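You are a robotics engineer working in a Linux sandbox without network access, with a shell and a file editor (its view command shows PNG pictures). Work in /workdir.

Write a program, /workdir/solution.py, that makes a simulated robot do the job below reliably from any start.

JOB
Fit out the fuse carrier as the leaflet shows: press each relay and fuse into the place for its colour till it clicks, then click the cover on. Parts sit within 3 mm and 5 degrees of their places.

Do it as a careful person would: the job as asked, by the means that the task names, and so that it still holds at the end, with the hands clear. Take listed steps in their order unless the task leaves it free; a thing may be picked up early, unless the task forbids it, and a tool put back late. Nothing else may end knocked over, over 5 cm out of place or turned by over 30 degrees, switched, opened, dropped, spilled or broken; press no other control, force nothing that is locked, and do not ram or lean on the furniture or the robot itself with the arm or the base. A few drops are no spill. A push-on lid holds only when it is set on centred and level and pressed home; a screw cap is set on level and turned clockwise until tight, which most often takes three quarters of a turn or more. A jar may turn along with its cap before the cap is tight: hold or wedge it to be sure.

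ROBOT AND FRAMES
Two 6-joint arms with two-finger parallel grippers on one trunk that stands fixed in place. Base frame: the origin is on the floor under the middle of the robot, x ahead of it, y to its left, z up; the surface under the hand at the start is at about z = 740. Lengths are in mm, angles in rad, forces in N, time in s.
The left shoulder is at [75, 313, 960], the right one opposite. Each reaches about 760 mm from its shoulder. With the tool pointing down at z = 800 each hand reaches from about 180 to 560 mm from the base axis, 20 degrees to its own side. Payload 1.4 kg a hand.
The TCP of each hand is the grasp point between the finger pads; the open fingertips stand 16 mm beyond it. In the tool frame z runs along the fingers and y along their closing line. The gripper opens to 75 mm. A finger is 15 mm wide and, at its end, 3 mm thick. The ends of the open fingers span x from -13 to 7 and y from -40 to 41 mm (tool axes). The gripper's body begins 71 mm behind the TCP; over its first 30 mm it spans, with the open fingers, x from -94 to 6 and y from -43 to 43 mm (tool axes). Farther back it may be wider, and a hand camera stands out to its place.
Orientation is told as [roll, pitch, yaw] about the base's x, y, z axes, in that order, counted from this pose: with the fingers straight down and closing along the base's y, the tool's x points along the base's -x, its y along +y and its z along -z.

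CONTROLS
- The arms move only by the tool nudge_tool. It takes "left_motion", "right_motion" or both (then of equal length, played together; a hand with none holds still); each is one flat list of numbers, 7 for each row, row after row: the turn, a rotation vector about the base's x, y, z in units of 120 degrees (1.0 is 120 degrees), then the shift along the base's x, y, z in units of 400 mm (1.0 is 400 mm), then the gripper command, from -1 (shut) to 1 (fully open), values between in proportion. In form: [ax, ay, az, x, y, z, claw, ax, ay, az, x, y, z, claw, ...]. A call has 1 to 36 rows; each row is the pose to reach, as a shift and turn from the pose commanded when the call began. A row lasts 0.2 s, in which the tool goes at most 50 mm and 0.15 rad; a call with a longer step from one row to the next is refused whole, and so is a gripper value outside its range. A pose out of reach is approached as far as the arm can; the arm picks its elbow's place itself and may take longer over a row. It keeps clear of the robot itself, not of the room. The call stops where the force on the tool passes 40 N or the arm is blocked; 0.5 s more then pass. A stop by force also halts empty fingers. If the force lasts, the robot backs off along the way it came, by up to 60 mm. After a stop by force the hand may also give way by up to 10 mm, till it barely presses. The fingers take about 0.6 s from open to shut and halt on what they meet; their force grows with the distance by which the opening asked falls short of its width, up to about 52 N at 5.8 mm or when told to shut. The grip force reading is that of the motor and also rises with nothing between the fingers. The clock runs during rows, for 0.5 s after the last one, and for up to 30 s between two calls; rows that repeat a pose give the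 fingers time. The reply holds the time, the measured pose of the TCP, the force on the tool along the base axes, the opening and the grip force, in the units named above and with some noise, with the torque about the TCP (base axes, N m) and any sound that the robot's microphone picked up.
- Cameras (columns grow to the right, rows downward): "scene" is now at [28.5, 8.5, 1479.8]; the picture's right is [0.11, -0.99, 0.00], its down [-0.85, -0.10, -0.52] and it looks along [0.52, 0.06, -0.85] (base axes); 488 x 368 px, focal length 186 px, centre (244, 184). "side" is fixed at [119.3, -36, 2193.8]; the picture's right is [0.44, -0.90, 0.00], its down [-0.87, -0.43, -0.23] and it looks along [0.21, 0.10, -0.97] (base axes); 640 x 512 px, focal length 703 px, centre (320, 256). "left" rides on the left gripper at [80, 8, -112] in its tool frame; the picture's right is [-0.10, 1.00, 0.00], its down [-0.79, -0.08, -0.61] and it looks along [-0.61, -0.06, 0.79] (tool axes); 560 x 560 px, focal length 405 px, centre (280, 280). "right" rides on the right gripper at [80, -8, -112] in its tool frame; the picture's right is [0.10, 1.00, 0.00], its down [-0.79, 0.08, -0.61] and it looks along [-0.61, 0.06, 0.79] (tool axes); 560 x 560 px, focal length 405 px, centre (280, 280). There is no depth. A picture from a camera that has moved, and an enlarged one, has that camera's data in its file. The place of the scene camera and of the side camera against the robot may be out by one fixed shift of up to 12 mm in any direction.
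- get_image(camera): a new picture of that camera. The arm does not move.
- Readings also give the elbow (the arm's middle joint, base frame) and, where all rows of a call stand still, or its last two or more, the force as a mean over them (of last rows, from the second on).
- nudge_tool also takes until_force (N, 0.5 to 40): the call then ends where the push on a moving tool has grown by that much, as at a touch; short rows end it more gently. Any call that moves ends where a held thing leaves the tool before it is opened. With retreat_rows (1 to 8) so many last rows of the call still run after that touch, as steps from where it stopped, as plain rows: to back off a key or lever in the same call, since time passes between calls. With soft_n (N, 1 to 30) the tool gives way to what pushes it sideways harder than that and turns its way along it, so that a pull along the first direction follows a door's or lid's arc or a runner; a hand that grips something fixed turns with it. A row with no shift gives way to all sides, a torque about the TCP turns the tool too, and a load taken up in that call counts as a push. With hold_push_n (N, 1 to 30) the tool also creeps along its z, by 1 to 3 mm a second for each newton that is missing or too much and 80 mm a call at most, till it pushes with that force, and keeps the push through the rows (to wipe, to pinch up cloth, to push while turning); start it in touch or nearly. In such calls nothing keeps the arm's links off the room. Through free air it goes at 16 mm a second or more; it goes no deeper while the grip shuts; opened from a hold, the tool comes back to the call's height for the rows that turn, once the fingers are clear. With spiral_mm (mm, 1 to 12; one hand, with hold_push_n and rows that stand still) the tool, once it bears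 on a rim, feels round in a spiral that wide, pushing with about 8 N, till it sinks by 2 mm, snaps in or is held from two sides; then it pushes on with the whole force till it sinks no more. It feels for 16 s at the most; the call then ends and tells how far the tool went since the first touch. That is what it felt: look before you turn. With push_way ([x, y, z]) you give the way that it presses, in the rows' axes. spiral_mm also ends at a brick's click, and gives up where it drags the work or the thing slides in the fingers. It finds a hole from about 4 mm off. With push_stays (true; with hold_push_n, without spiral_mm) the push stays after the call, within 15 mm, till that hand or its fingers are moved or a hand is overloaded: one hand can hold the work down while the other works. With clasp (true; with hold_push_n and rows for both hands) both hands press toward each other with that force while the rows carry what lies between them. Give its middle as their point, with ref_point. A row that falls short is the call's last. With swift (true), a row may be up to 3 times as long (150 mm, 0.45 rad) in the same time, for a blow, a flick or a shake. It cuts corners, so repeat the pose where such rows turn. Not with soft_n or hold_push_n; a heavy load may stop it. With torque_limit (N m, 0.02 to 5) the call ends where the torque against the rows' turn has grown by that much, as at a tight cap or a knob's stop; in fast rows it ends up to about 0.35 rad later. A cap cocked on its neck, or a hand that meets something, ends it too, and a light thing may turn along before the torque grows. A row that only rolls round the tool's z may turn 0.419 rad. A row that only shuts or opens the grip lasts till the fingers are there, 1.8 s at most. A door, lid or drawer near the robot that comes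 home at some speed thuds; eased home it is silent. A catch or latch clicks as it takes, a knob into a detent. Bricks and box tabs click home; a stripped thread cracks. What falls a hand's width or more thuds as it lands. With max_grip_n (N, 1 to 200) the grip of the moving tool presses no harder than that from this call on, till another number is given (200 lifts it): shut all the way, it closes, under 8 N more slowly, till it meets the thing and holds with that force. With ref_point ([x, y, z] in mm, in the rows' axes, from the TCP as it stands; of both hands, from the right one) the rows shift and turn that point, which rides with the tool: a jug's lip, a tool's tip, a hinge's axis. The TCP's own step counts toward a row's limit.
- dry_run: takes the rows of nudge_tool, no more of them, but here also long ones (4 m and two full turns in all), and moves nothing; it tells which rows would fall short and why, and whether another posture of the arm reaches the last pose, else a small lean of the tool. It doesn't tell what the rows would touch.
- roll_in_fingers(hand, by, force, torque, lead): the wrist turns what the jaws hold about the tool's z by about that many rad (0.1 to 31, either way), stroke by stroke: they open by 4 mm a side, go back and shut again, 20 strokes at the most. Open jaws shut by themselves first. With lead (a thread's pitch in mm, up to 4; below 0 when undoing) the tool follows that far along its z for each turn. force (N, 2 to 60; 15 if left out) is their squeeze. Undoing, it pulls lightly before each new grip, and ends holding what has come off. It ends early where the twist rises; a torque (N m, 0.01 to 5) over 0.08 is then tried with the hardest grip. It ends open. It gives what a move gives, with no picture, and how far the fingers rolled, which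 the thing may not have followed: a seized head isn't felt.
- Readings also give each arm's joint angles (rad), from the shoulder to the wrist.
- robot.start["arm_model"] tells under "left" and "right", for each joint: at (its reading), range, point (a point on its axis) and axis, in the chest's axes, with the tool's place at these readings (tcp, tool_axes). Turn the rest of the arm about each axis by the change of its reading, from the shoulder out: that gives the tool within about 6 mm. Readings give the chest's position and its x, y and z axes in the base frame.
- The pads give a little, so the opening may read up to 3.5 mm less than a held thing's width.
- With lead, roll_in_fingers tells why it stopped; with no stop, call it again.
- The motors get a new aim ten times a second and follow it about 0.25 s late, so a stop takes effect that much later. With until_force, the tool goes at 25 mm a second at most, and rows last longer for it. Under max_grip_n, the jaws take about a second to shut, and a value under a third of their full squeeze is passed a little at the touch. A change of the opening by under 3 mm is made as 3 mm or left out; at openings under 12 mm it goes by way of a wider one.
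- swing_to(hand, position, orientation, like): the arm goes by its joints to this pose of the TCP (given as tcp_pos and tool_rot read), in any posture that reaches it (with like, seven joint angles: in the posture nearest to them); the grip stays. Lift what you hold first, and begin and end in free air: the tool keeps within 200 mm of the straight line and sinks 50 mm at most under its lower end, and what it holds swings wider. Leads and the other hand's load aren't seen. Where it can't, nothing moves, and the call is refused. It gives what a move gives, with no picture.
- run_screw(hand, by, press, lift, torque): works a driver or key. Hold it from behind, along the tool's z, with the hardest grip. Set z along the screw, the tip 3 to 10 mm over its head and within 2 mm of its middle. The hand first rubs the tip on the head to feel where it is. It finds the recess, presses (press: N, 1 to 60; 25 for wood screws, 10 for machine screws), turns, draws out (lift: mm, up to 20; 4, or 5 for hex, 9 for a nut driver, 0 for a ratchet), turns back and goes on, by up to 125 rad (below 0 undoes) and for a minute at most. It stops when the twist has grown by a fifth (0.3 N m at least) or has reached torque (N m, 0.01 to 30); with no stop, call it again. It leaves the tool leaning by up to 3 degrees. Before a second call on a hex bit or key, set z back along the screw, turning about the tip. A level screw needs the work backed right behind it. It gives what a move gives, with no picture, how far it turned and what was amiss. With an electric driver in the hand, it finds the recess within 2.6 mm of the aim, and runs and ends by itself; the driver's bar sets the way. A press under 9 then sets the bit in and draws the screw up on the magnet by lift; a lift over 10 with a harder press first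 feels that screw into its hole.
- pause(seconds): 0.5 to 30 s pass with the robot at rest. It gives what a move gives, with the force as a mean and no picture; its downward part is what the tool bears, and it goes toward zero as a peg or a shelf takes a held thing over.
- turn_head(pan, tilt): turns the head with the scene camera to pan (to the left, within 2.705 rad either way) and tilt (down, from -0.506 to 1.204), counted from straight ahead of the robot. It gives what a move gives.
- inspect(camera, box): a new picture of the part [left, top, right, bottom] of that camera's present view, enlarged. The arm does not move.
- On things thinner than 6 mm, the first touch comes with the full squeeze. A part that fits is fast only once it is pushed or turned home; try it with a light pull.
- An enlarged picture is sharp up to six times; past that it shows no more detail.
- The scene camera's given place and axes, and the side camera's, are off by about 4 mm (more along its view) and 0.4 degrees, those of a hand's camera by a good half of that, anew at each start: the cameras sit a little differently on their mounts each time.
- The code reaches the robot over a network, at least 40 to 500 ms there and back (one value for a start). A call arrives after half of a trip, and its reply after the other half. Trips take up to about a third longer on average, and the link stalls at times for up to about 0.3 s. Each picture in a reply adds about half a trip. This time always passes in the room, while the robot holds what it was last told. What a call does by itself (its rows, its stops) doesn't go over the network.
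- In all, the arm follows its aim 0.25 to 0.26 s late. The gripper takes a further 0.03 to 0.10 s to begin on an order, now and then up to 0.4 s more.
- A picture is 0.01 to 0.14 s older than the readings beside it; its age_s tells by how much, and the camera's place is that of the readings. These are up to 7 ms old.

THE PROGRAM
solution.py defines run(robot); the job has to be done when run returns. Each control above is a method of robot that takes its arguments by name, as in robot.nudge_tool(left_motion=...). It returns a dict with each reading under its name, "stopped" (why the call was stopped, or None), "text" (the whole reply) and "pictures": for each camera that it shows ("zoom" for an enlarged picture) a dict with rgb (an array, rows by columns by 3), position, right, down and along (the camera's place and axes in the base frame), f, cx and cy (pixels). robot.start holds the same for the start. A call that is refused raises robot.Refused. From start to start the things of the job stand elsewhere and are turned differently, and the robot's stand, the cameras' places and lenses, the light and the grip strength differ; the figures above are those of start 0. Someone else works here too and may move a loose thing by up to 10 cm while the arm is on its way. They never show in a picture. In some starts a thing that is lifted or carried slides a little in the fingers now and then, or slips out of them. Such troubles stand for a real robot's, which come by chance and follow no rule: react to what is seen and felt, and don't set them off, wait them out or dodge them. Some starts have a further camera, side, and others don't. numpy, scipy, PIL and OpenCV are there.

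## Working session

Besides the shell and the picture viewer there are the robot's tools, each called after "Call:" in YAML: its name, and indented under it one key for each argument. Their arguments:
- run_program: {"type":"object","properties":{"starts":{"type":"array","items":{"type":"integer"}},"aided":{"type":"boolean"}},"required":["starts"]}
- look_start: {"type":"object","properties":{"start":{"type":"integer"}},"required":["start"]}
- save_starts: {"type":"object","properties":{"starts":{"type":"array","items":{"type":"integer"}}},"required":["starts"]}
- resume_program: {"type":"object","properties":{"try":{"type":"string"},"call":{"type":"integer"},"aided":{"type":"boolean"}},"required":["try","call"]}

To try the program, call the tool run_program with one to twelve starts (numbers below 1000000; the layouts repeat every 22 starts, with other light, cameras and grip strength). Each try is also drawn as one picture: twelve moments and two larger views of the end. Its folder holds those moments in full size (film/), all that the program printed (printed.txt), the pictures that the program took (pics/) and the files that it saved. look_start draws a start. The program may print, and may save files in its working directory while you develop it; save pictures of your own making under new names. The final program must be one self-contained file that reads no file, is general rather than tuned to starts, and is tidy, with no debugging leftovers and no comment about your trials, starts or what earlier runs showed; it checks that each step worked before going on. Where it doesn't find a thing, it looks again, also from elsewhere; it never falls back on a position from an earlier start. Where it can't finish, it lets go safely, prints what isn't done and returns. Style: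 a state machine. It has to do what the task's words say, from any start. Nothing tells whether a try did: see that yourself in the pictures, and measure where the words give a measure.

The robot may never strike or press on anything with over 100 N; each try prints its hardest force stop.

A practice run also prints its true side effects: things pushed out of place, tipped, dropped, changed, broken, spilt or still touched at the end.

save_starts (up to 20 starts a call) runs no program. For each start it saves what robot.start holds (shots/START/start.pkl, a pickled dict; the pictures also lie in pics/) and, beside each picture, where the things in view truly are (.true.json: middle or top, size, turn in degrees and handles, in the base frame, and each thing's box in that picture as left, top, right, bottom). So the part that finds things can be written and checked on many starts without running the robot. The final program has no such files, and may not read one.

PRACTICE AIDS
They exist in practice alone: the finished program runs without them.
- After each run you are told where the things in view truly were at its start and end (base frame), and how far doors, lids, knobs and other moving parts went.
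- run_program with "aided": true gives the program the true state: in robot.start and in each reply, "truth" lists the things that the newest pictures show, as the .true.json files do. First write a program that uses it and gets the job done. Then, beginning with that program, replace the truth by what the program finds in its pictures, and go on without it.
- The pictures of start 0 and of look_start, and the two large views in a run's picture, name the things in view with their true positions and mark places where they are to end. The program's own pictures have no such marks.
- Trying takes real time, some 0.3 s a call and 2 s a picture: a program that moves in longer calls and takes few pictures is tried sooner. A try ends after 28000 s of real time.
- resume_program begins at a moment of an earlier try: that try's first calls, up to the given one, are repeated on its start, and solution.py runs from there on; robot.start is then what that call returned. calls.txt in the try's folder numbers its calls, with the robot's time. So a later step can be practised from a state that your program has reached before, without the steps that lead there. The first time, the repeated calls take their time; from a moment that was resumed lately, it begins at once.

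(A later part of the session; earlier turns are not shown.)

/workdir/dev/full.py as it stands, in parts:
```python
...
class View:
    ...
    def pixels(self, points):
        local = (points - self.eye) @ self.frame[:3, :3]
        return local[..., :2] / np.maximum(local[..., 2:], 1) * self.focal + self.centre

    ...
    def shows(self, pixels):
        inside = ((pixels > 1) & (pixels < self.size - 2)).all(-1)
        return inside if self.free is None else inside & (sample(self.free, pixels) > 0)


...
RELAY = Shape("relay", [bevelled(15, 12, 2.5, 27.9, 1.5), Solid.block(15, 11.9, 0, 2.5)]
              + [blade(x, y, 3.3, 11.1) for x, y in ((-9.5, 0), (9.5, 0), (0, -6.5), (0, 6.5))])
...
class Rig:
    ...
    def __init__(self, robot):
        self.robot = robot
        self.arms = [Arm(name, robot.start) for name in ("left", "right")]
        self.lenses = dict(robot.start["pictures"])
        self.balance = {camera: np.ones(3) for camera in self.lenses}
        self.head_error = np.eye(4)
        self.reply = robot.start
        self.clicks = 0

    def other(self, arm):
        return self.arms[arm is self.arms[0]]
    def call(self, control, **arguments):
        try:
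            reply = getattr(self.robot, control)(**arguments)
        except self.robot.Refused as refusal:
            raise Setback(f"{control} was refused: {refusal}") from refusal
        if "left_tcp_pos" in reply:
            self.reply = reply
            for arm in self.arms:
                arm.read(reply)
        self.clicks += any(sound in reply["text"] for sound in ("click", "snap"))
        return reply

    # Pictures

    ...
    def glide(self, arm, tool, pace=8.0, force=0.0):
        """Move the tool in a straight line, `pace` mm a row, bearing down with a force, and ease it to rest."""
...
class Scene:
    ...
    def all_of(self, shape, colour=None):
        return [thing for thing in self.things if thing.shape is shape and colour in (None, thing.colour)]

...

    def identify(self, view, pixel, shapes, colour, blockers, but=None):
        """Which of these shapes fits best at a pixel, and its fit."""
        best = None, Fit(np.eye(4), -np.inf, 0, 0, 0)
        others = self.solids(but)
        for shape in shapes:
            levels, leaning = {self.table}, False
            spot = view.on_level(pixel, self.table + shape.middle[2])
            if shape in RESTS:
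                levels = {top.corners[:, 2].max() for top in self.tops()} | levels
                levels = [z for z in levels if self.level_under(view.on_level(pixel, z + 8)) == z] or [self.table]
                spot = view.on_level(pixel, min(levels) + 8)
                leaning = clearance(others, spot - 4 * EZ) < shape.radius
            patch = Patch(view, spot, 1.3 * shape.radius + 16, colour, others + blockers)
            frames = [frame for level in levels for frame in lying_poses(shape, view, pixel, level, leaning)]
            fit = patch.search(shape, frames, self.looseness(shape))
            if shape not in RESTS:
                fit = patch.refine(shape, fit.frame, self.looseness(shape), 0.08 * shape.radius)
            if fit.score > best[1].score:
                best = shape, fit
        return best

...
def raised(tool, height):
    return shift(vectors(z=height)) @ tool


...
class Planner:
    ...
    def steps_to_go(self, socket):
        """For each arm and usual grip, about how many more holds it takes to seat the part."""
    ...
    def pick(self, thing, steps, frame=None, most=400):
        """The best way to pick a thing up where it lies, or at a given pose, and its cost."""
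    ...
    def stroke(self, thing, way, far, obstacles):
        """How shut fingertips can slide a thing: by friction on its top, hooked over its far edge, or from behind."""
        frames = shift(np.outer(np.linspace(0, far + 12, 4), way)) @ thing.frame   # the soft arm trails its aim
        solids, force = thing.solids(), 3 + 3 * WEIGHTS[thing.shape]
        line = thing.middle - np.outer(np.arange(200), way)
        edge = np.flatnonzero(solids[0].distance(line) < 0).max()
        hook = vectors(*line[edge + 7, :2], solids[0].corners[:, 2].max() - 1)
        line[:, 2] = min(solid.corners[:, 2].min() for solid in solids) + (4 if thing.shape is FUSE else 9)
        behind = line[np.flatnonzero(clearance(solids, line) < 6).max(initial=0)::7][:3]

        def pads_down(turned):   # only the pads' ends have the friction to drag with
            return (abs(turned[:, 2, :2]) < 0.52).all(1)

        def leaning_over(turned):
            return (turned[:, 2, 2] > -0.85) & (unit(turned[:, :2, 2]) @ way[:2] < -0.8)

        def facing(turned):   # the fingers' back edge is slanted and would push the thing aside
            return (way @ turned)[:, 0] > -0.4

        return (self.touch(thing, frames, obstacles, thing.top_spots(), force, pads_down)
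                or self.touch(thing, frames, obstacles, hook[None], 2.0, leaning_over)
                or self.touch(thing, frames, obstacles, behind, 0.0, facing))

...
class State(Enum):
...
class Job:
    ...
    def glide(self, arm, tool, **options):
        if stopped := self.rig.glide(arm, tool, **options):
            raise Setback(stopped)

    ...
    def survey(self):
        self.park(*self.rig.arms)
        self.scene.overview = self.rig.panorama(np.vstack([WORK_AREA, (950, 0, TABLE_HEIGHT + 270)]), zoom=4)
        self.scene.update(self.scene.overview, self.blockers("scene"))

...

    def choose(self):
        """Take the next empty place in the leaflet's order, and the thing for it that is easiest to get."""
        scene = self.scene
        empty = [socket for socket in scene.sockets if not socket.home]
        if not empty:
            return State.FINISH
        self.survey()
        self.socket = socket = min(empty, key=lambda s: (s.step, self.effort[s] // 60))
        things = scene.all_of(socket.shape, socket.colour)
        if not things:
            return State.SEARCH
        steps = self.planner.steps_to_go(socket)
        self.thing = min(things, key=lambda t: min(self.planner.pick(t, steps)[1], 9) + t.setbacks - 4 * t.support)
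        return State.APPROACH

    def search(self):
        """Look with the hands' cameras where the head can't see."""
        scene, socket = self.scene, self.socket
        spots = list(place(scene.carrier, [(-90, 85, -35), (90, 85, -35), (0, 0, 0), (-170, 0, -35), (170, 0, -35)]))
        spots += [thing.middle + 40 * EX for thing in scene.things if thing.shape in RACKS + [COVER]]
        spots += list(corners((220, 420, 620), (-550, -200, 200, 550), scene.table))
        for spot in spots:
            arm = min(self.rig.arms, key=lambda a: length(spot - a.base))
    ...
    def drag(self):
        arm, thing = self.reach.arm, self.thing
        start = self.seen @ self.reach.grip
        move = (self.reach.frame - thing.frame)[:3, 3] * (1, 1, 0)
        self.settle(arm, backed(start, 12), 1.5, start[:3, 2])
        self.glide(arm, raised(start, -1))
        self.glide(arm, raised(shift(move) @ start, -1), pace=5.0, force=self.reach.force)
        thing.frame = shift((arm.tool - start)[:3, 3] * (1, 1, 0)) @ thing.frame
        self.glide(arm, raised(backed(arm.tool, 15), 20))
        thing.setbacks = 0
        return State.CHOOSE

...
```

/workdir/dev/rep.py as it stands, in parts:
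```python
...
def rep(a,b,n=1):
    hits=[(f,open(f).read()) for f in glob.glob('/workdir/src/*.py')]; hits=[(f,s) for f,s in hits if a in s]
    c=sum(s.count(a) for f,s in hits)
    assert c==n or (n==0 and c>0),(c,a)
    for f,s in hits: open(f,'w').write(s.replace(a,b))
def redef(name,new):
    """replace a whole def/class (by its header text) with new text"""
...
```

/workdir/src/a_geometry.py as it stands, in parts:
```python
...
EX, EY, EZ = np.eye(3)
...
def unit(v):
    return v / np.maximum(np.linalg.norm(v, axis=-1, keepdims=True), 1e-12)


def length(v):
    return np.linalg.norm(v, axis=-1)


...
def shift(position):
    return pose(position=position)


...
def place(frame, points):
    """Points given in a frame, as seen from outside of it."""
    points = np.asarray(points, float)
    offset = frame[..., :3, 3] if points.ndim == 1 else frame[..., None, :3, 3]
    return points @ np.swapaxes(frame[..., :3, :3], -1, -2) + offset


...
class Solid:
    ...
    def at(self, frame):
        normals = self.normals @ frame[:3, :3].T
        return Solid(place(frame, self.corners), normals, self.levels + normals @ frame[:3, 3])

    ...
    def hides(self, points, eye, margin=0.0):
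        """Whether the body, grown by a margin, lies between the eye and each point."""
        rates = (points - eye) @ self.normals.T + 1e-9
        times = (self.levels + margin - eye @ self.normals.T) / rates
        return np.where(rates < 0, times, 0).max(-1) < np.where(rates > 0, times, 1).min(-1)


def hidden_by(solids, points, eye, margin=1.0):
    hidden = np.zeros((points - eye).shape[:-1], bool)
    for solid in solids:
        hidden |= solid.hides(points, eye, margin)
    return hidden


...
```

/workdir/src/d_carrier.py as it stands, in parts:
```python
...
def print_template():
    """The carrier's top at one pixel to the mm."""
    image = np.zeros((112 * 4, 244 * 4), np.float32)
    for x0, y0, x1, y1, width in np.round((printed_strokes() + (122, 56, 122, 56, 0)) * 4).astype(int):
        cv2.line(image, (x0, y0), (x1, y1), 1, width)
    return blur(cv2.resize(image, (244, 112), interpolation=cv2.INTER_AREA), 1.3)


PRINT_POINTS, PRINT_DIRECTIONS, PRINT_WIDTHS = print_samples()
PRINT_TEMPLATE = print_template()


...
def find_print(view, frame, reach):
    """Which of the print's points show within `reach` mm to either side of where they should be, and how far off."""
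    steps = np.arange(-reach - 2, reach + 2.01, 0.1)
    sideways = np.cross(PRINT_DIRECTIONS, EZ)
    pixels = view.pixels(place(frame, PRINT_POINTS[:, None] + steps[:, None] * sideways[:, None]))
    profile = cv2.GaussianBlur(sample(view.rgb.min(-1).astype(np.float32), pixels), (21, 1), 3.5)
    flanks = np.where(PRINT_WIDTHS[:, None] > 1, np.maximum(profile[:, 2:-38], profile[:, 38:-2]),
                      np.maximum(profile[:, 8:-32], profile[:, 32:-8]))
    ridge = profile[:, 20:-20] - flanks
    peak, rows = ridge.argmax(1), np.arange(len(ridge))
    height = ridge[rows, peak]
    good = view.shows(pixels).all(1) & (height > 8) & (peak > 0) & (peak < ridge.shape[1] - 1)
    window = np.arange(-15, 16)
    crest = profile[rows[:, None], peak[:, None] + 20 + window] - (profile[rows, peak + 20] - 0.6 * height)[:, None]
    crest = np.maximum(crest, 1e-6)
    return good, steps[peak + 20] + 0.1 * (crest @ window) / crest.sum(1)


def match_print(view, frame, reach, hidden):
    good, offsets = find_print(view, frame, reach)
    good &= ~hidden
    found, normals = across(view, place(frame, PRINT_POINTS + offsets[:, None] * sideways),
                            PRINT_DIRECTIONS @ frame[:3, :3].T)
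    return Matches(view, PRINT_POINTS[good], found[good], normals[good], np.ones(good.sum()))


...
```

```bash
cd /workdir && cat src/f_sight.py src/e_shapes.py; sed -n 1,142p src/c_vision.py
```

```text
# ------------------------------------------------------- recognising things
# Pictures are balanced so that the table has TABLE_COLOUR.

TABLE_COLOUR = np.array([180.0, 169.0, 144.0])
HUES = {"red": (2, 11, 0.3), "orange": (21, 8, 0.3), "yellow": (49, 9, 0.4), "green": (131, 35, 0.25),
        "blue": (222, 35, 0.33), "wood": (33, 5.5, 0.32)}   # hue and its tolerance in degrees, least saturation
BRIGHT_COLOURS = ("red", "orange", "yellow", "green", "blue")


def likeness(rgb, colour):
    """How much each pixel looks like a colour, from 0 to 1."""
    def above(value, limit, softness):
        return np.clip(0.5 + (value - limit) / softness, 0, 1)

    hue, saturation, value = cv2.split(cv2.cvtColor(np.float32(rgb / TABLE_COLOUR[0]), cv2.COLOR_RGB2HSV))
    warmth = (rgb[..., 0] - rgb[..., 2]) / (rgb.max(-1) + 1)
    if colour == "black":
        glossy = 0.75 * above(0.07, warmth, 0.06) * above(0.9, value, 0.1)
        return np.maximum(above(0.47, value, 0.15), glossy) * above(0.38, saturation, 0.1)
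    if colour == "dark":
        return above(0.55, value, 0.15) * above(0.38, saturation, 0.1)
    if colour == "paper":
        return above(0.14, warmth, 0.05) * above(value, 0.55, 0.1) * above(0.2, saturation, 0.1)
    if colour == "table":
        return above(warmth, 0.14, 0.05) * above(0.32, saturation, 0.06) * above(value, 0.45, 0.1)
    middle, tolerance, least = HUES[colour]
    return (above(tolerance, abs((hue - middle + 180) % 360 - 180), 3) * above(saturation, least, 0.1)
            * above(value, 0.16, 0.08))


def blobs(view, mask, least, most, point):
    """The middles of a mask's patches whose areas, in mm2 near a point's level, lie in a range."""
    _, _, boxes, middles = cv2.connectedComponentsWithStats(mask.astype(np.uint8))
    areas = [area / view.scale(view.on_level(middle, point[2])) ** 2 if area > 5 else 0
             for area, middle in zip(boxes[1:, 4], middles[1:])]
    return [middles[1 + i] for i in np.argsort(areas)[::-1] if least < areas[i] < most]


@dataclass
class Fit:
    """A pose found in a picture."""
    frame: np.ndarray
    score: float     # for ranking rival poses in the same picture
    support: float   # the share of the edges that were found
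    fill: float      # the share of the body that has its colour
    shown: float     # the share of the edges that aren't hidden


def best_of(fits):
    return max(fits, key=lambda fit: fit.score)


class Patch:
    """The part of a picture round one thing, made ready for matching a shape."""

    def __init__(self, view, point, radius, colour, blockers, pixels=170):
        self.source = view, point, radius, colour
        self.view = view = view.around(point, radius, pixels / radius)
        self.scale = view.scale(point)
        self.grain = 1 / min(self.scale, self.source[0].scale(point))   # the finest detail, in mm
        self.blockers = [solid for solid in blockers if view.outline([solid]).any()]
        known = view.outline(self.blockers) > 0
        self.own = likeness(blur(view.rgb, 0.7), colour)
        foreign = 1 - likeness(blur(view.rgb, 0.7), "table")
        self.layers = np.log(view.rgb + 25) / 0.08
        self.judged = (view.free > 0) & ~known
        if colour in HUES:
            self.judged |= (view.free > 0) & (self.own > 0.5)
            self.layers = np.dstack([self.layers, 3 * self.own])
            foreign = np.clip(foreign - self.own, 0, 1)
        self.votes = np.dstack([2 * self.own - 1, foreign - 0.5]) * self.judged[..., None]

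    def match(self, shape, frame, reach):
        """Look for each of a shape's edges up to `reach` mm to either side of where it should be."""
        view, worth = self.view, shape.edges_seen(self.view, frame)
        seen = np.flatnonzero(worth)
        points = place(frame, shape.points[seen])
        seen = seen[view.shows(view.pixels(points)) & ~hidden_by(self.blockers, points, view.eye, 0)]
        pixels, normals = across(view, place(frame, shape.points[seen]), shape.directions[seen] @ frame[:3, :3].T)
        span = max(reach, 1.5 * self.grain) * self.scale
        count = int(np.clip(span / 0.5, 3, 16))
        offsets = np.arange(-count - 1, count + 2) * span / count
        spots = pixels[:, None] + offsets[:, None] * normals[:, None]
        stride = normals[:, None] * max(span / count, 0.9 * self.grain * self.scale)
        contrast = length(sample(self.layers, spots + stride) - sample(self.layers, spots - stride))
        before, here, after = contrast[:, :-2], contrast[:, 1:-1], contrast[:, 2:]
        strength = here ** 2 / (here ** 2 + 1) * ((here >= before) & (here > after))
        peak = (strength * here ** 0.2 * np.exp(-0.7 * (offsets[1:-1] / span) ** 2)).argmax(1)
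        before, here, after, strength = (a[np.arange(len(peak)), peak] for a in (before, here, after, strength))
        between = np.clip((after - before) / np.maximum(4 * here - 2 * before - 2 * after, 1e-6), -0.5, 0.5)
        found = pixels + normals * (offsets[peak + 1] + between * span / count)[:, None]
        return Matches(view, shape.points[seen], found, normals, worth[seen] * strength, worth[seen])

    def regions(self, shape, frame):
        """Masks of a shape's body and of the rest of it."""
        body = self.view.outline([shape.body.at(frame)])
        return np.dstack([body, self.view.outline(shape.solids(frame)[1:]) & ~body])

    def judge(self, shape, frame, slack=0.3):
        slack = max(slack, 0.6 * self.grain, 0.006 * shape.radius)
        matches = self.match(shape, frame, 2.5 * slack)
        found = (matches.weights * np.exp(-0.5 * (matches.misses(frame) / slack) ** 2)).sum()
        worth, regions = matches.worth.sum(), self.regions(shape, frame)
        score = (found - 0.4 * worth) + (regions * self.votes).sum() / (2 * shape.spacing * self.scale) ** 2
        body, doubt = (regions[..., 0] > 0) & self.judged, 0.03 * regions[..., 0].sum() + 1
        return Fit(frame, score, found / (worth + 1), (self.own[body].sum() + 0.45 * doubt) / (body.sum() + doubt),
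                   worth / shape.edges_seen(self.view, frame).sum())

    def refine(self, shape, frame, spread, reach, expected=None):
        """Draw a pose onto the edges, looking less and less far for them."""
        expected = frame if expected is None else expected
        for step in np.geomspace(reach, max(0.45, 1.5 * self.grain), 6):
            frame = fit_pose(frame, [self.match(shape, frame, step)], 0.35 * step, expected, spread)
        return self.judge(shape, frame)

    def choose(self, shape, expected, rivals, spread, reach, most):
        """The best fit from an expected pose and from the most promising of its rivals."""
        rivals = sorted(rivals, key=lambda frame: -self.judge(shape, frame, reach / 2).score)[:most]
        return best_of(self.refine(shape, frame, spread, reach) for frame in [expected] + rivals)

    def slide(self, shape, frames, level):
        """Slide each pose over the picture, on its level or at its distance; gives the best places, best first."""
        view = self.view
        slopes = [cv2.Sobel(self.layers, -1, dx, 1 - dx) / 4 for dx in (1, 0)]
        edges = ((slopes[0] + 1j * slopes[1]) ** 2).sum(-1)
        edges *= view.free / (abs(edges) + 6)
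        image = np.dstack([self.votes / (2 * shape.spacing * self.scale) ** 2, edges.real, edges.imag]).astype(np.float32)
        found = []
        for frame in frames:
            worth = shape.edges_seen(view, frame)
            seen = worth > 0
            pixels, normals = across(view, place(frame, shape.points[seen]), shape.directions[seen] @ frame[:3, :3].T)
            columns, rows = np.clip(np.round(pixels).astype(int), 0, view.size - 1).T
            drawn = np.zeros_like(edges)
            np.add.at(drawn, (rows, columns), worth[seen] * (normals @ (1, 1j)) ** 2)
            template = np.dstack([self.regions(shape, frame), drawn.real, drawn.imag]).astype(np.float32)
            scores = cv2.matchTemplate(image, template[rows.min():rows.max() + 1, columns.min():columns.max() + 1],
                                       cv2.TM_CCORR)
            _, top, _, corner = cv2.minMaxLoc(scores)
            middle = place(frame, shape.middle)
            pixel = view.pixels(middle) + corner - (columns.min(), rows.min())
            moved_to = view.on_level(pixel, middle[2]) if level else view.eye + view.rays(pixel) * length(middle - view.eye)
            found.append((top - 0.35 * worth.sum(), shift(moved_to - middle) @ frame))
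        return [frame for _, frame in sorted(found, key=lambda pair: -pair[0])]

    def search(self, shape, frames, spread, level=True):
        """The best fit that can be reached from any of these poses."""
        coarse = Patch(*self.source, self.blockers, pixels=40)
        return best_of(self.refine(shape, frame, spread, 2.5 * coarse.grain) for frame in coarse.slide(shape, frames, level)[:8])


def lying_poses(shape, view, pixel, level, leaning=False):
    """All the ways in which a thing may lie on a level with its body at a pixel."""
    rests = list(RESTS.get(shape, [np.eye(4)]))
    if leaning:
        rests += [turn(axis, angle * DEG) @ rests[0] for axis in (0, 1) for angle in (-40, -18, 18, 40)]
    frames = []
    for rest in rests:
        yaws = np.arange(0, 180 if abs(rest[2, 2]) > 0.99 else 360, 12 if shape in RESTS else 5) * DEG
        if shape is LEAFLET:
            yaws = heading(view.rays(pixel)) + np.arange(-135, -44, 5) * DEG
        for frame in shape.resting(turn(2, yaws) @ rest, level):
            middle = place(frame, shape.middle)
            frames.append(shift(view.on_level(pixel, middle[2]) - middle) @ frame)
    return frames


def read_plan(view, leaflet):
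    """The colours that the leaflet's picture from above gives to K1..K4 and F1..F8."""
    expected = leaflet @ PLAN_ON_LEAFLET
    patch = Patch(view, expected[:3, 3], 100, "dark", [])
    fit = best_of(patch.refine(PLAN, expected @ shift(start), spread_of((10, 10, 8), 0.02, expected), 5)
                  for start in corners((-7, 0, 7), (-7, 0, 7), 0))
    maps = np.dstack([likeness(blur(patch.view.rgb, 0.7), colour) for colour in BRIGHT_COLOURS])
    colours = []
    for spot in np.vstack([RELAY_PLACES, FUSE_PLACES]):
        area = (spot + corners(np.arange(-8, 9), np.arange(-9, 10, 3), 0)) * PLAN_SCALE
        shares = sample(maps, patch.view.pixels(place(fit.frame, area))).mean(0)
        colours.append(BRIGHT_COLOURS[shares.argmax()] if shares.max() > 0.12 else "black")
    trace("leaflet", fit.support, fit.fill, colours)
    return colours if fit.support > 0.5 and "black" not in colours[len(RELAY_PLACES):] else None
# ------------------------------------------------------ shapes and their edges
# A part's frame lies in the middle of its underside and is upright when the part is seated.

def bevelled(half_x, half_y, low, high, bevel):
    half = np.array([half_x, half_y, (high - low) / 2])
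    return Solid.around(np.vstack([CUBE * (half - bevel * (1 - axis)) for axis in np.eye(3)]) + EZ * (low + high) / 2)


def blade(x, y, half_width, reach):
    outline = [corners((-0.5, 0.5), (-half_width, half_width), (0, 1.7 - reach)),
               corners((-0.3, 0.3), (1.3 - half_width, half_width - 1.3), -reach)]
    return Solid.around(np.vstack(outline) + (x, y, 0))


class Shape:
    """A rigid thing made of convex pieces, with points along their edges. The first piece is its body."""

    def __init__(self, name, pieces, spacing=2.0, clear=()):
        self.name, self.pieces, self.body = name, pieces + list(clear), pieces[0]
        self.opaque, self.spacing = pieces, spacing
        self.corners = np.vstack([piece.corners for piece in self.pieces])
        self.low, self.high = self.body.corners.min(0), self.body.corners.max(0)
        self.middle = (self.low + self.high) / 2
        self.radius = length(self.corners - self.middle).max()
        rows = []
        for index, piece in enumerate(self.pieces):
            hull = ConvexHull(piece.corners)
            for face, neighbours in enumerate(hull.neighbors):
                for corner, other in enumerate(neighbours):
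                    sides = hull.equations[[face, other], :3]
                    start, end = piece.corners[np.delete(hull.simplices[face], corner)]
                    count = int(length(end - start) / spacing) if length(end - start) > 3 else 0
                    if face < other and sides[0] @ sides[1] < 0.95:
                        rows += [np.r_[start + (end - start) * (i + 0.5) / count, unit(end - start), sides.ravel(), index]
                                 for i in range(count)]
        rows = np.array(rows)
        self.points, self.directions = rows[:, :3], rows[:, 3:6]
        self.sides, self.owners = rows[:, 6:12].reshape(-1, 2, 3), rows[:, 12]

    def solids(self, frame):
        return [piece.at(frame) for piece in self.pieces]

    def edges_seen(self, view, frame):
        """What each edge point is worth: most on the outline, less on a crease, nothing where hidden."""
        eye = place(inverse(frame), view.eye)
        sight = unit(eye - self.points)
        facing = (np.einsum("nk,nsk->ns", sight, self.sides) > 0).sum(1)
        worth = np.array([0, 1, 0.3])[facing] * np.sqrt(1.0001 - (sight * self.directions).sum(1) ** 2)
        for index, piece in enumerate(self.opaque[:2]):
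            others = np.flatnonzero((worth > 0) & (self.owners != index))
            worth[others[piece.hides(self.points[others], eye, -0.05)]] = 0
        return worth

    def resting(self, frame, level):
        """The same pose, raised or lowered till the thing bears on a level."""
        return shift(vectors(z=level - place(frame, self.corners)[..., 2].min(-1))) @ frame


FUSE = Shape("fuse", [bevelled(4.5, 14.5, 0, 22, 1.2)] + [blade(0, y, 4.05, 12) for y in (-8.5, 8.5)])
RELAY = Shape("relay", [bevelled(15, 12, 2.5, 27.9, 1.5), Solid.block(15, 11.9, 0, 2.5)]
              + [blade(x, y, 3.3, 11.1) for x, y in ((-9.5, 0), (9.5, 0), (0, -6.5), (0, 6.5))])
COVER = Shape("cover", [bevelled(30, 7, 44.5, 66.7, 1.8)], 4.0, clear=[Solid.block(128.3, 61.3, 0, 44.5)])
RACKS = [Shape("fuse rack", [Solid.block(75, 56, 0, 20)], 6.0), Shape("relay rack", [Solid.block(110, 24, 0, 20)], 6.0)]
PAGE = shift(2 * EZ) @ turn(0, 60 * DEG)   # the leaflet's face, from the middle of its lower edge
LEAFLET = Shape("leaflet", [Solid.around(corners((-210, 210), (0, 300), (-1, 0))).at(PAGE)], 12.0)
LEAFLET_STAND = Solid.around(np.vstack([LEAFLET.corners, corners((-210, 210), (0, 195), 0)]))
PLAN = Shape("plan", [Solid.block(68.5, 30.8, -0.1, 0)], 4.0)   # the leaflet's picture from above
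PLAN_ON_LEAFLET, PLAN_SCALE = PAGE @ shift((125.3, 63.6, 0)), 0.443
# The ways in which each thing can lie on a level, the most usual first.
RESTS = {FUSE: [turn(1, np.pi / 2), turn(0, np.pi / 2), turn(0, np.pi), np.eye(4)],
         RELAY: [turn(0, np.pi / 2), turn(1, np.pi / 2), turn(0, np.pi), np.eye(4)]}
# ---------------------------------------------------------------- pictures

@dataclass
class View:
    """A picture with its camera's data. The frame is the camera's calibrated pose."""
    camera: str
    rgb: np.ndarray
    focal: float
    centre: np.ndarray
    frame: np.ndarray
    free: np.ndarray = None   # 1 where the robot doesn't block the picture

    @property
    def eye(self):
        return self.frame[:3, 3]

    @property
    def size(self):
        return np.array(self.rgb.shape[1::-1])

    def pixels(self, points):
        local = (points - self.eye) @ self.frame[:3, :3]
        return local[..., :2] / np.maximum(local[..., 2:], 1) * self.focal + self.centre

    def rays(self, pixels):
        flat = (np.asarray(pixels) - self.centre) / self.focal
        return unit(vectors(flat[..., 0], flat[..., 1], 1) @ self.frame[:3, :3].T)

    def on_level(self, pixels, height):
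        rays = self.rays(pixels)
        return self.eye + rays * (height - self.eye[2]) / np.minimum(rays[..., 2:], -1e-3)

    def scale(self, point):
        """Pixels to the mm at a point."""
        return self.focal / max((point - self.eye) @ self.frame[:3, 2], 1)

    def around(self, point, radius, scale):
        """The part of the picture within a radius of a point, at no more than this many pixels to the mm."""
        factor = min(scale / self.scale(point), 2.0)
        side = 2 * int(radius * self.scale(point) * factor) + 1
        corner = self.pixels(point) * factor - side // 2
        warp = np.column_stack([np.eye(2) * factor, -corner])
        free = np.ones(self.rgb.shape[:2], np.uint8) if self.free is None else self.free
        rgb = cv2.warpAffine(blur(self.rgb, max(0.5 / factor, 0.5)), warp, (side, side), borderMode=cv2.BORDER_REPLICATE)
        return View(self.camera, rgb, self.focal * factor, self.centre * factor - corner, self.frame,
                    cv2.warpAffine(free, warp, (side, side), flags=cv2.INTER_NEAREST))

    def outline(self, solids):
        """A mask of where the bodies lie in the picture."""
        mask = np.zeros(self.rgb.shape[:2], np.uint8)
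        for solid in solids:
            points = solid.corners[(solid.corners - self.eye) @ self.frame[:3, 2] > 5]
            if len(points) > 2:
                hull = cv2.convexHull(np.round(np.clip(self.pixels(points), -2e4, 2e4) * 16).astype(np.int32))
                cv2.fillConvexPoly(mask, hull, 1, cv2.LINE_8, 4)
        return mask

    def shows(self, pixels):
        inside = ((pixels > 1) & (pixels < self.size - 2)).all(-1)
        return inside if self.free is None else inside & (sample(self.free, pixels) > 0)


def sample(image, pixels):
    """An image's values between its pixels."""
    count = int(np.prod(pixels.shape[:-1]))
    spots = np.zeros((count // 512 + 1, 512, 2), np.float32)
    spots.reshape(-1, 2)[:count] = np.clip(pixels.reshape(-1, 2), -9, 9000)
    values = cv2.remap(image, spots, None, cv2.INTER_LINEAR, borderMode=cv2.BORDER_REPLICATE)
    return values.reshape((-1,) + image.shape[2:])[:count].reshape(pixels.shape[:-1] + image.shape[2:])


def blur(image, sigma):
    return cv2.GaussianBlur(image.astype(np.float32), (0, 0), sigma)


def across(view, points, directions):
    """Pixels of points on lines, and the unit normals of those lines in the picture."""
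    pixels = view.pixels(points)
    along = unit(view.pixels(points + directions) - pixels)
    return pixels, along[..., ::-1] * (1, -1)


@dataclass
class Matches:
    """Model points, each with the line in a picture on which it was found."""
    view: View
    points: np.ndarray
    pixels: np.ndarray
    normals: np.ndarray
    weights: np.ndarray
    worth: np.ndarray = None   # the weights that perfect edges would have

    def misses(self, frames):
        gaps = ((self.view.pixels(place(frames, self.points)) - self.pixels) * self.normals).sum(-1)
        return gaps / self.view.scale(frames.reshape(-1, 4, 4)[0, :3, 3])


PROBE = np.array([0.05, 0.05, 0.05, 1e-3, 1e-3, 1e-3])


def fit_pose(frame, matches, tolerance, expected, spread):
    """Robustly fit a pose to matches, held near an expected pose by a 6 x 6 spread."""
    hold = np.linalg.inv(spread)
    weights = np.concatenate([m.weights for m in matches])
    for _ in range(3):
        frames = moved(frame, np.vstack([np.zeros(6), np.diag(PROBE)]))
        misses = np.hstack([m.misses(frames) for m in matches]) / tolerance
        trust = np.sqrt(weights) / (1 + misses[0] ** 2)
        errors = np.hstack([misses * trust, offset_between(expected, frames) @ hold.T])
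        slopes = (errors[1:] - errors[0]).T
        frame = moved(frame, -np.linalg.lstsq(slopes, errors[0], rcond=None)[0] * PROBE)
    return frame


def spread_of(shifts, turns, axes=np.eye(4)):
    """How far a pose may be off along and about the axes of a frame."""
    out = np.zeros((6, 6))
    out[:3, :3], out[3:, 3:] = axes[:3, :3] * shifts, axes[:3, :3] * turns
    return out


def find_fingertips(pictures, view, mount, width):
    """The point midway between the open fingertips, in the hand camera's frame."""
    light = np.percentile([p.mean(-1) for p in pictures], 80, axis=0).astype(np.float32)
    model = View(view.camera, view.rgb, view.focal, view.centre, mount)
    tips = FINGER_CORNER + np.outer((-1, 1), EY) * (width / 2 + 1.5)
    rays = []
    for pixel in model.pixels(tips):
        columns, rows = np.meshgrid(np.arange(-32, 32, 0.25), np.arange(-30, 40, 0.25))
        spots = pixel + np.stack([columns, rows], -1)
        patch = sample(light, spots)
        labels = cv2.connectedComponents((patch < np.percentile(patch, [5, 70]).mean()).astype(np.uint8))[1]
        finger = labels == np.bincount(labels[-1], minlength=2)[1:].argmax() + 1
        top = np.argmax(finger.sum(1) >= 12)
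        end = slice(top + 8, top + 24)
        rays.append(model.rays([spots[end][finger[end]][:, 0].mean(), spots[top, 0, 1]]))
    ranges = np.linalg.lstsq(np.column_stack([-rays[0], rays[1]]), tips[1] - tips[0], rcond=None)[0]
    middle = model.eye + ranges @ rays / 2
    skew = length(ranges[1] * rays[1] - ranges[0] * rays[0] - (tips[1] - tips[0]))
    if not (skew < 1.5 and length(middle - FINGER_CORNER) < 18):
        return None
    return place(inverse(mount), middle)
```

```bash
cd /workdir && cat dev/harness.py dev/snap.py dev/res.py dev/rep.py dev/x2.py dev/off.py; cat dev/sm
```

```text
import pickle as _pk, time as _time, os as _os
np.set_printoptions(precision=2, suppress=True, linewidth=250)
_LOG = open('log.txt', 'w'); _N = [0]; _T0 = _time.time(); _CALLS = [0]; _TRUTH = [None]
_os.makedirs('views', exist_ok=True)
def trace(*w):
    if w and isinstance(w[0], str) and w[0] == 'view':
        v, rig = w[1:]; _N[0] += 1; v.n = _N[0]
        d = dict(v.__dict__); d['rgb'] = cv2.imencode('.png', np.clip(v.rgb[..., ::-1]*.8, 0, 255).round().astype(np.uint8), [cv2.IMWRITE_PNG_COMPRESSION, 1])[1]
        if v.free is not None: d['free'] = cv2.imencode('.png', v.free)[1]
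        d['arms'] = {a.name: dict(joints=a.joints, drift=a.drift, tool=a.tool, width=a.width, hold=a.hold, mount=a.mount) for a in rig.arms}
        d['gain'] = 1.25; d['truth'] = _TRUTH[0]; d['call'] = _CALLS[0]
        _pk.dump(d, open(f'views/{_N[0]:04d}.pkl', 'wb')); return
    s = ' '.join(f'{x:.2f}' if isinstance(x, (float, np.floating)) else ' '.join(str(x).split()) if isinstance(x, np.ndarray) else str(x) for x in w)
    print(f'c{_CALLS[0]} v{_N[0]} {_time.time()-_T0:.0f}s {s}', file=_LOG, flush=True)
_call = Rig.call
def _logged(self, control, **k):
    _CALLS[0] += 1
    r = _call(self, control, **k)
    _TRUTH[0] = r.get('truth', _TRUTH[0])
    x = [l for l in r['text'].split('\n') if not l.startswith(('left_', 'right_', 't:', 'chest', 'head', 'right joints', 'left joints', 'stopped in', 'stops so far'))]
    if x and control not in ('inspect', 'get_image'): trace('  TEXT', ' | '.join(x)[:300])
    return r
Rig.call = _logged

import traceback as _tb, gzip as _gz, types as _ty
_os.makedirs('states', exist_ok=True)
_MOVES = open('moves.pkl', 'wb')
_send = Rig.send
def _sent(self, arm, aims, **k):
    q0, a0, parts = arm.joints, arm.aim, None
    r = _send(self, arm, aims, **k)
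    _pk.dump(dict(call=_CALLS[0], arm=arm.name, q0=q0, aim0=a0, aims=np.array(aims), q1=arm.joints, stopped=r, parts=parts, force=arm.force, torque=arm.torque, width=arm.width, opening=arm.opening, t=self.reply['t'], goal=getattr(arm, 'goal', None)), _MOVES); _MOVES.flush()
    arm.goal = None
    return r
Rig.send = _sent
_follow = Rig.follow
def _followed(self, arm, path, *a, **k):
    arm.goal = np.atleast_2d(path)[-1]
    return _follow(self, arm, path, *a, **k)
Rig.follow = _followed
SNAP
_trace = trace
def trace(*w):
    if w and isinstance(w[0], str) and w[0] == 'STATE' and JOB.calibrated:
        save_job(f'states/{_CALLS[0]:04d}_{w[1]}.pkl', JOB, globals())
        w += (f't={JOB.rig.reply["t"]:.0f}',)
    if w and isinstance(w[0], str) and w[0] == 'SETBACK' and not isinstance(w[1], Setback): _trace('CRASH', _tb.format_exc())
    _trace(*w)

def resumed(robot, path):
    job = load_job(path, robot, globals()); globals()['JOB'] = job
    name = _os.path.basename(path)[:-4]
    _CALLS[0] = int(name[:4]); job.state = State[name[5:]]
    _TRUTH[0] = robot.start.get('truth')
    return job

def finish_job(job):
    try: job.run()
    except Exception:
        trace('CRASH', _tb.format_exc()); raise

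def run(robot):
    job = Job(robot); globals()['JOB'] = job
    finish_job(job)

import pickle as _pk
def _named(G):
    d = {k: v for k, v in G.items() if isinstance(v, (type, G['Shape'])) and not k.startswith('_') and (not isinstance(v, type) or v.__module__ == G['Job'].__module__)}
    d.update({f'RACK{i}': r for i, r in enumerate(G['RACKS'])}); d.update({f'State.{s.name}': s for s in G['State']})
    return d
def save_job(path, job, G):
    ids = {id(v): k for k, v in _named(G).items()}; ids[id(job.rig.robot)] = 'robot'
    def make(cls): pass
    class P(_pk.Pickler):
        def persistent_id(self, o):
            if id(o) in ids: return ids[id(o)]
            if isinstance(o, np.ndarray) and o.ndim == 3 and o.shape[2] == 3 and o.size > 3e5:
                return ('img', o.dtype.str, cv2.imencode('.jpg', np.clip(o * .8, 0, 255).astype(np.uint8), [cv2.IMWRITE_JPEG_QUALITY, 60])[1].tobytes())
    P(open(path, 'wb')).dump(job)
def load_job(path, robot, G):
    named = _named(G); named['robot'] = robot
    class U(_pk.Unpickler):
        def persistent_load(self, k):
            if isinstance(k, tuple): return np.clip(cv2.imdecode(np.frombuffer(k[2], np.uint8), 1) * 1.25, 0, 255).astype(k[1])
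            return named[k]
    job = U(open(path, 'rb')).load()
    job.__dict__.setdefault('effort', G['Counter']()); job.__dict__.setdefault('last_setback', None)
    return job
def run(robot):
    job = resumed(robot, '/workdir/runs/026_start3/states/0235_APPROACH.pkl')
    job.scene.dismissed.clear(); job.state = State.CHOOSE
    globals()['MOST_STATES'] = 9
    finish_job(job)
import glob
def rep(a,b,n=1):
    hits=[(f,open(f).read()) for f in glob.glob('/workdir/src/*.py')]; hits=[(f,s) for f,s in hits if a in s]
    c=sum(s.count(a) for f,s in hits)
    assert c==n or (n==0 and c>0),(c,a)
    for f,s in hits: open(f,'w').write(s.replace(a,b))
def redef(name,new):
    """replace a whole def/class (by its header text) with new text"""
    hits=[]
    for f in glob.glob('/workdir/src/*.py'):
        L=open(f).read().split('\n')
        hits+=[(f,L,i) for i,l in enumerate(L) if l.lstrip().startswith(name)]
    assert len(hits)==1,(name,len(hits))
    f,L,i=hits[0]; ind=len(L[i])-len(L[i].lstrip()); j=i+1
    while j<len(L) and (not L[j].strip() or len(L[j])-len(L[j].lstrip())>ind): j+=1
    while not L[j-1].strip(): j-=1
    if not new.strip():
        while not L[i-1].strip(): i-=1
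    open(f,'w').write('\n'.join(L[:i]+(new.strip('\n').split('\n') if new.strip() else [])+L[j:]))
from off import *
import os
np.set_printoptions(precision=1)
spots=corners(np.arange(-120,121,4),np.arange(-56,65,4),0); near=cdist(spots,PRINT_POINTS)<16
R=[]
for d in sorted(glob.glob('/workdir/runs/02[89]*')+glob.glob('/workdir/runs/03*')):
    run=os.path.basename(d); L=open(d+'/log.txt').read().split('\n'); out=[]
    for i,l in enumerate(L):
      if ('STATE APPROACH' in l or 'STATE SEARCH' in l) and l.split()[5] in ('K1','K3','K4','F4','cover'):
        w=l.split(); v=lv(run,int(w[1][1:]))
        if v.camera!='scene': continue
        job=lj(run,f'{int(w[0][1:]):04d}_{w[4]}'); sc=job.scene
        hid=hidden_by(sc.solids()[2:],place(sc.carrier,PRINT_POINTS),v.eye,2)
        found=find_print(v,sc.carrier,1.5)[0]&~hid
        s=near@((~found&~hid)-0.5*found); out.append(s.max())
        if s.max()>=4 and run=='030_start31' and len(R)<2:
            R.append(1); verbose(); t=time.time(); px=v.pixels(place(sc.carrier,spots[s.argmax()])); print(v.on_level(px,792)); sc.adopt(v,px,[RELAY],'black',job.blockers('scene')); print(time.time()-t,to_twist(sc.things[-1].frame)); verbose(False)
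    print(run[4:],*out)
import sys,pickle,glob,time; sys.path.insert(0,'/workdir/dev')
import full
from full import *
from mont import mont
np.set_printoptions(precision=2,suppress=True,linewidth=200)
def verbose(on=True): full.trace=(lambda *a: print(*a) if a[0]!='view' else None) if on else (lambda *a:None)
def lv(run,n):
    d=pickle.load(open(f'/workdir/runs/{run}/views/{n:04d}.pkl','rb'))
    v=View(d['camera'],cv2.imdecode(d['rgb'],1)[...,::-1].copy(),d['focal'],d['centre'],d['frame'],None if d['free'] is None else cv2.imdecode(d['free'],0))
    for k in d:
        if k not in ('rgb','free'): setattr(v,k,d[k])
    v.rgb=v.rgb.astype(np.float32)*d.get('gain',1)
    return v
def nv(run): return len(glob.glob(f'/workdir/runs/{run}/views/*.pkl'))
def bgr(v,g=.7): return (255*np.clip(v.rgb[...,::-1]/255.,0,1)**g).astype(np.uint8)
def dots(im,uv,c=(0,0,255),r=1):
    for u in np.reshape(uv,(-1,2)):
        if abs(u).max()<5000: cv2.circle(im,tuple(int(round(x*16)) for x in u),int(r*16),c,-1,cv2.LINE_AA,4)
    return im
def label(im,t): cv2.putText(im,str(t),(4,18),0,.6,(255,0,255),2); return im
D6=np.array([1,1,1,DEG,DEG,DEG])
def wire(v,shape,frame,radius=None,size=240,text=''):
    radius=radius or shape.radius*1.4; c=place(frame,shape.middle); k=size/2/(radius*v.scale(c)); o=v.pixels(c)*k-size/2
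    im=cv2.warpAffine(bgr(v),np.column_stack([np.eye(2)*k,-o]),(size,size),flags=cv2.INTER_CUBIC)
    return label(dots(im,v.pixels(place(frame,shape.points[shape.edges_seen(v,frame)>0]))*k-o,(255,0,255),.6),text)
exec(open('/workdir/dev/snap.py').read())
def lj(run,call):
    f=sorted(glob.glob(f'/workdir/runs/{run}/states/{call:04d}_*.pkl' if isinstance(call,int) else f'/workdir/runs/{run}/states/{call}.pkl'))[0]
    return load_job(f,None,vars(full))
def moves(run):
    f=open(f'/workdir/runs/{run}/moves.pkl','rb'); out=[]
    while True:
        try: out.append(pickle.load(f))
        except EOFError: return out
#!/usr/bin/env python3
"""sm RUN... : one line per socket with the state letters and setbacks"""
import sys,glob,re
A=dict(FIND_CARRIER='',CALIBRATE='',READ_LEAFLET='',CHOOSE='',SEARCH='?',APPROACH='a',DRAG='D',GRASP='g',DECIDE='',HAND_OVER='H',PUT_DOWN='P',SET_IN='s',PRESS='p',CHECK='c',PRESS_AGAIN='R',RECOVER='',REVIEW='V',FINISH='$')
for pat in sys.argv[1:]:
  for d in sorted(glob.glob(f'/workdir/runs/{pat}*')):
    out='';cur=None;last=''
    for l in open(d+'/log.txt'):
        w=l.split()
        if len(w)<4 or not re.match(r'c\d+$',w[0]): continue
        if w[3]=='STATE':
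            if w[5]!=cur and A[w[4]]: cur=w[5]; out+=f' {cur}@{w[0][1:]}:'
            out+=A[w[4]]
        elif w[3]=='SETBACK': t=' '.join(w[4:])[:50]; out+=f'[{w[0]} {"=" if t==last else t}]'; last=t
        elif w[3]=='landed': out+='.'
        elif w[3]=='push' and w[5]=='0': out+='!'
        elif w[3]=='stopped': out+='<'+' '.join(w[5:])[:14]+'>'
        elif w[3]=='CRASH': out+=' CRASH'
    print(d.split('/')[-1],out,w[2])
```

```bash
cd /workdir && grep -h "found relay black" runs/030_start31/log.txt | head -20; grep -h "heard" runs/0[23]*/log.txt | sed -E 's/.*heard/heard/' | cut -c1-60 | sort | uniq -c | sort -rn | head; grep -n "def hidden_by" -A12 src/a_geometry.py; grep -n "def clearance" -A12 src/a_geometry.py; cat dev/sm >/dev/null; dev/sm 030_start8 030_start31 030_start27 | sed -E 's/ [A-Z][0-9]@[0-9]+:ag(Pag)?Hs\.pc//g'
```

```text
c24 v5 52s   found relay black [ 258.15 -242.91 752. ] 108.86 0.72 0.94 1.00
c24 v5 54s   found relay black [ 270.03 -359.29 753.17] 103.06 0.68 0.92 1.00
c477 v114 643s   found relay black [ 130.21 -395.23 751.97] 42.85 0.64 0.96 0.30
    351 heard: snap
      3 heard: snap | stops so far: 3, the hardest at 44 N
      1 heard: thud
      1 heard: pop
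150:def hidden_by(solids, points, eye, margin=1.0):
151-    hidden = np.zeros((points - eye).shape[:-1], bool)
152-    for solid in solids:
153-        hidden |= solid.hides(points, eye, margin)
154-    return hidden
155-
156-
157-def clearance(solids, points, most=40.0):
158-    """Distance of each point from the nearest body, up to a most."""
159-    flat = points.reshape(-1, 3)
160-    out = np.full(len(flat), float(most))
161-    low, high = flat.min(0, initial=np.inf), flat.max(0, initial=-np.inf)
162-    for solid in solids:
157:def clearance(solids, points, most=40.0):
158-    """Distance of each point from the nearest body, up to a most."""
159-    flat = points.reshape(-1, 3)
160-    out = np.full(len(flat), float(most))
161-    low, high = flat.min(0, initial=np.inf), flat.max(0, initial=-np.inf)
162-    for solid in solids:
163-        start, end = solid.corners.min(0) - most, solid.corners.max(0) + most
164-        if (start < high).all() and (end > low).all():
165-            near = np.flatnonzero(flat[:, 2] < end[2])
166-            near = near[((flat[near] > start) & (flat[near] < end)).all(1)]
167-            out[near] = np.minimum(out[near], solid.distance(flat[near]))
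168-    return out.reshape(points.shape[:-1])
169-
030_start8  K1@123:agH<stopped in row>[c133 stopped in row 7 (right hand): the held thing left]agHs.pc K2@208:agHPagPagPagPagPagPagPagPagPagPagPagPagPagPagPagPagPagPagPagPagPagPagPagPagPagPagPa$ 638s
030_start31  K1@120:agHs...pc K3@251:agHs......[c322 the part doesn't go in]s<stopped in row>[c327 stopped in row 6 (left hand): the held thing left ]?[c425 no black relay is to be seen]?a[c477 the thing is out of reach]a[c492 =]a[c505 =] K4@518:agPags.pc K3@575:a[c575 =]a[c588 =]a[c601 =]a[c614 =]a[c627 =]$ 1373s
030_start27  K1@123:agHs<stopped in row>[c155 stopped in row 5 (right hand): the held thing left]aDagHs..pc K2@269:ags.pc K3@310:agPags.pc K4@367:agPags.pc F1@422:aDagH<the arm can't >s.pc F3@564:agHs..pc F6@768:aDagHs.pc F7@852:agPagHs.p<stopped in row>c F8@930:?aD?aD?aD?aDaDaDaDaDagPagHs.pcV cover@1246:ags.pc$ 1536s
```

```bash
cd /workdir/dev && cat > e31.py <<'EOF'
from rep import *
# 0
rep('''PRINT_TEMPLATE = print_template()
''','''PRINT_SIDEWAYS = np.cross(PRINT_DIRECTIONS, EZ)
PRINT_TEMPLATE = print_template()
''')
rep('''    sideways = np.cross(PRINT_DIRECTIONS, EZ)
''','')
rep('steps[:, None] * sideways[:, None]','steps[:, None] * PRINT_SIDEWAYS[:, None]')
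rep('offsets[:, None] * sideways)','offsets[:, None] * PRINT_SIDEWAYS)')
# 1
rep('''        frames = shift(np.outer(np.linspace(0, far + 12, 4), way)) @ thing.frame   # the soft arm trails its aim
''','''        frames = shift(np.outer(np.linspace(0, far + 12, far // 12 + 2), way)) @ thing.frame   # the arm trails its aim
''')
rep('''        self.glide(arm, raised(shift(move) @ start, -1), pace=5.0, force=self.reach.force)
''','''        for _ in range(int(length(move) / 45 + 0.8)):   # in short strokes, so that a snag can't wind the soft arm up
            rest = move - (arm.tool - start)[:3, 3] * (1, 1, 0)
            aim = move - unit(rest) * max(length(rest) - 55, 0)
            self.glide(arm, raised(shift(aim) @ start, -1), pace=5.0, force=self.reach.force)
''')
# 2
rep('''        self.clicks = 0
''','''        self.clicks = 0
        self.popped = False   # a seated part has been heard to come unlatched
''')
rep('''        return reply

    # Pictures''','''        self.popped |= "pop" in reply["text"].partition("heard")[2]
        return reply

    # Pictures''')
redef('def choose(self):','''
    def choose(self):
        """Take the next place in the leaflet's order, and the thing for it that is easiest to get."""
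        scene = self.scene
        if self.rig.popped:
            self.rig.popped = False
            for socket in scene.sockets[-1:] if scene.sockets[-1].filled else scene.sockets:
                socket.home, socket.clicked, socket.presses = False, False, 1
        undone = [socket for socket in scene.sockets if not socket.home]
        if not undone:
            return State.FINISH
        self.survey()
        self.socket = socket = min(undone, key=lambda s: (s.step, self.effort[s] // 60))
        if socket.filled:
            return State.CHECK
        things = scene.all_of(socket.shape, socket.colour)
        if not things:
            return State.SEARCH
        steps = self.planner.steps_to_go(socket)
        self.thing = min(things, key=lambda t: min(self.planner.pick(t, steps)[1], 9) + t.setbacks - 4 * t.support)
        return State.APPROACH
''')
# 3
rep('''    def identify(self, view, pixel''','''    def print_shown(self, view, blockers):
        """For each point of the carrier's print: whether it shows, and whether it should."""
        due = ~hidden_by(blockers, place(self.carrier, PRINT_POINTS + 3 * EZ), view.eye, 2)
        return find_print(view, self.carrier, 1.5)[0], due & view.shows(view.pixels(place(self.carrier, PRINT_POINTS)))

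    def vetted(self, view, colour, fit, blockers):
        """A black relay has the carrier's colour, so there its fill is the share of the print that it hides."""
        if colour != "black":
            return fit
        shown, due = self.print_shown(view, blockers)
        due &= hidden_by([RELAY.body.at(fit.frame)], place(self.carrier, PRINT_POINTS), view.eye, -2)
        return replace(fit, fill=1 - shown[due].mean()) if due.sum() >= 5 else fit

    def identify(self, view, pixel''')
EOF
grep -n "def hides" -A16 ../src/a_geometry.py; grep -n "def unit" -A4 ../src/a_geometry.py;  grep -n "def grid" -A4 ../src/a_geometry.py
```

```text
143:    def hides(self, points, eye, margin=0.0):
144-        """Whether the body, grown by a margin, lies between the eye and each point."""
145-        rates = (points - eye) @ self.normals.T + 1e-9
146-        times = (self.levels + margin - eye @ self.normals.T) / rates
147-        return np.where(rates < 0, times, 0).max(-1) < np.where(rates > 0, times, 1).min(-1)
148-
149-
150-def hidden_by(solids, points, eye, margin=1.0):
151-    hidden = np.zeros((points - eye).shape[:-1], bool)
152-    for solid in solids:
153-        hidden |= solid.hides(points, eye, margin)
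154-    return hidden
155-
156-
157-def clearance(solids, points, most=40.0):
158-    """Distance of each point from the nearest body, up to a most."""
159-    flat = points.reshape(-1, 3)
30:def unit(v):
31-    return v / np.maximum(np.linalg.norm(v, axis=-1, keepdims=True), 1e-12)
32-
33-
34-def length(v):
97:def grid(*values):
98-    """All combinations of the given values, one array for each argument."""
99-    return [g.ravel() for g in np.meshgrid(*values, indexing="ij")]
100-
101-
```

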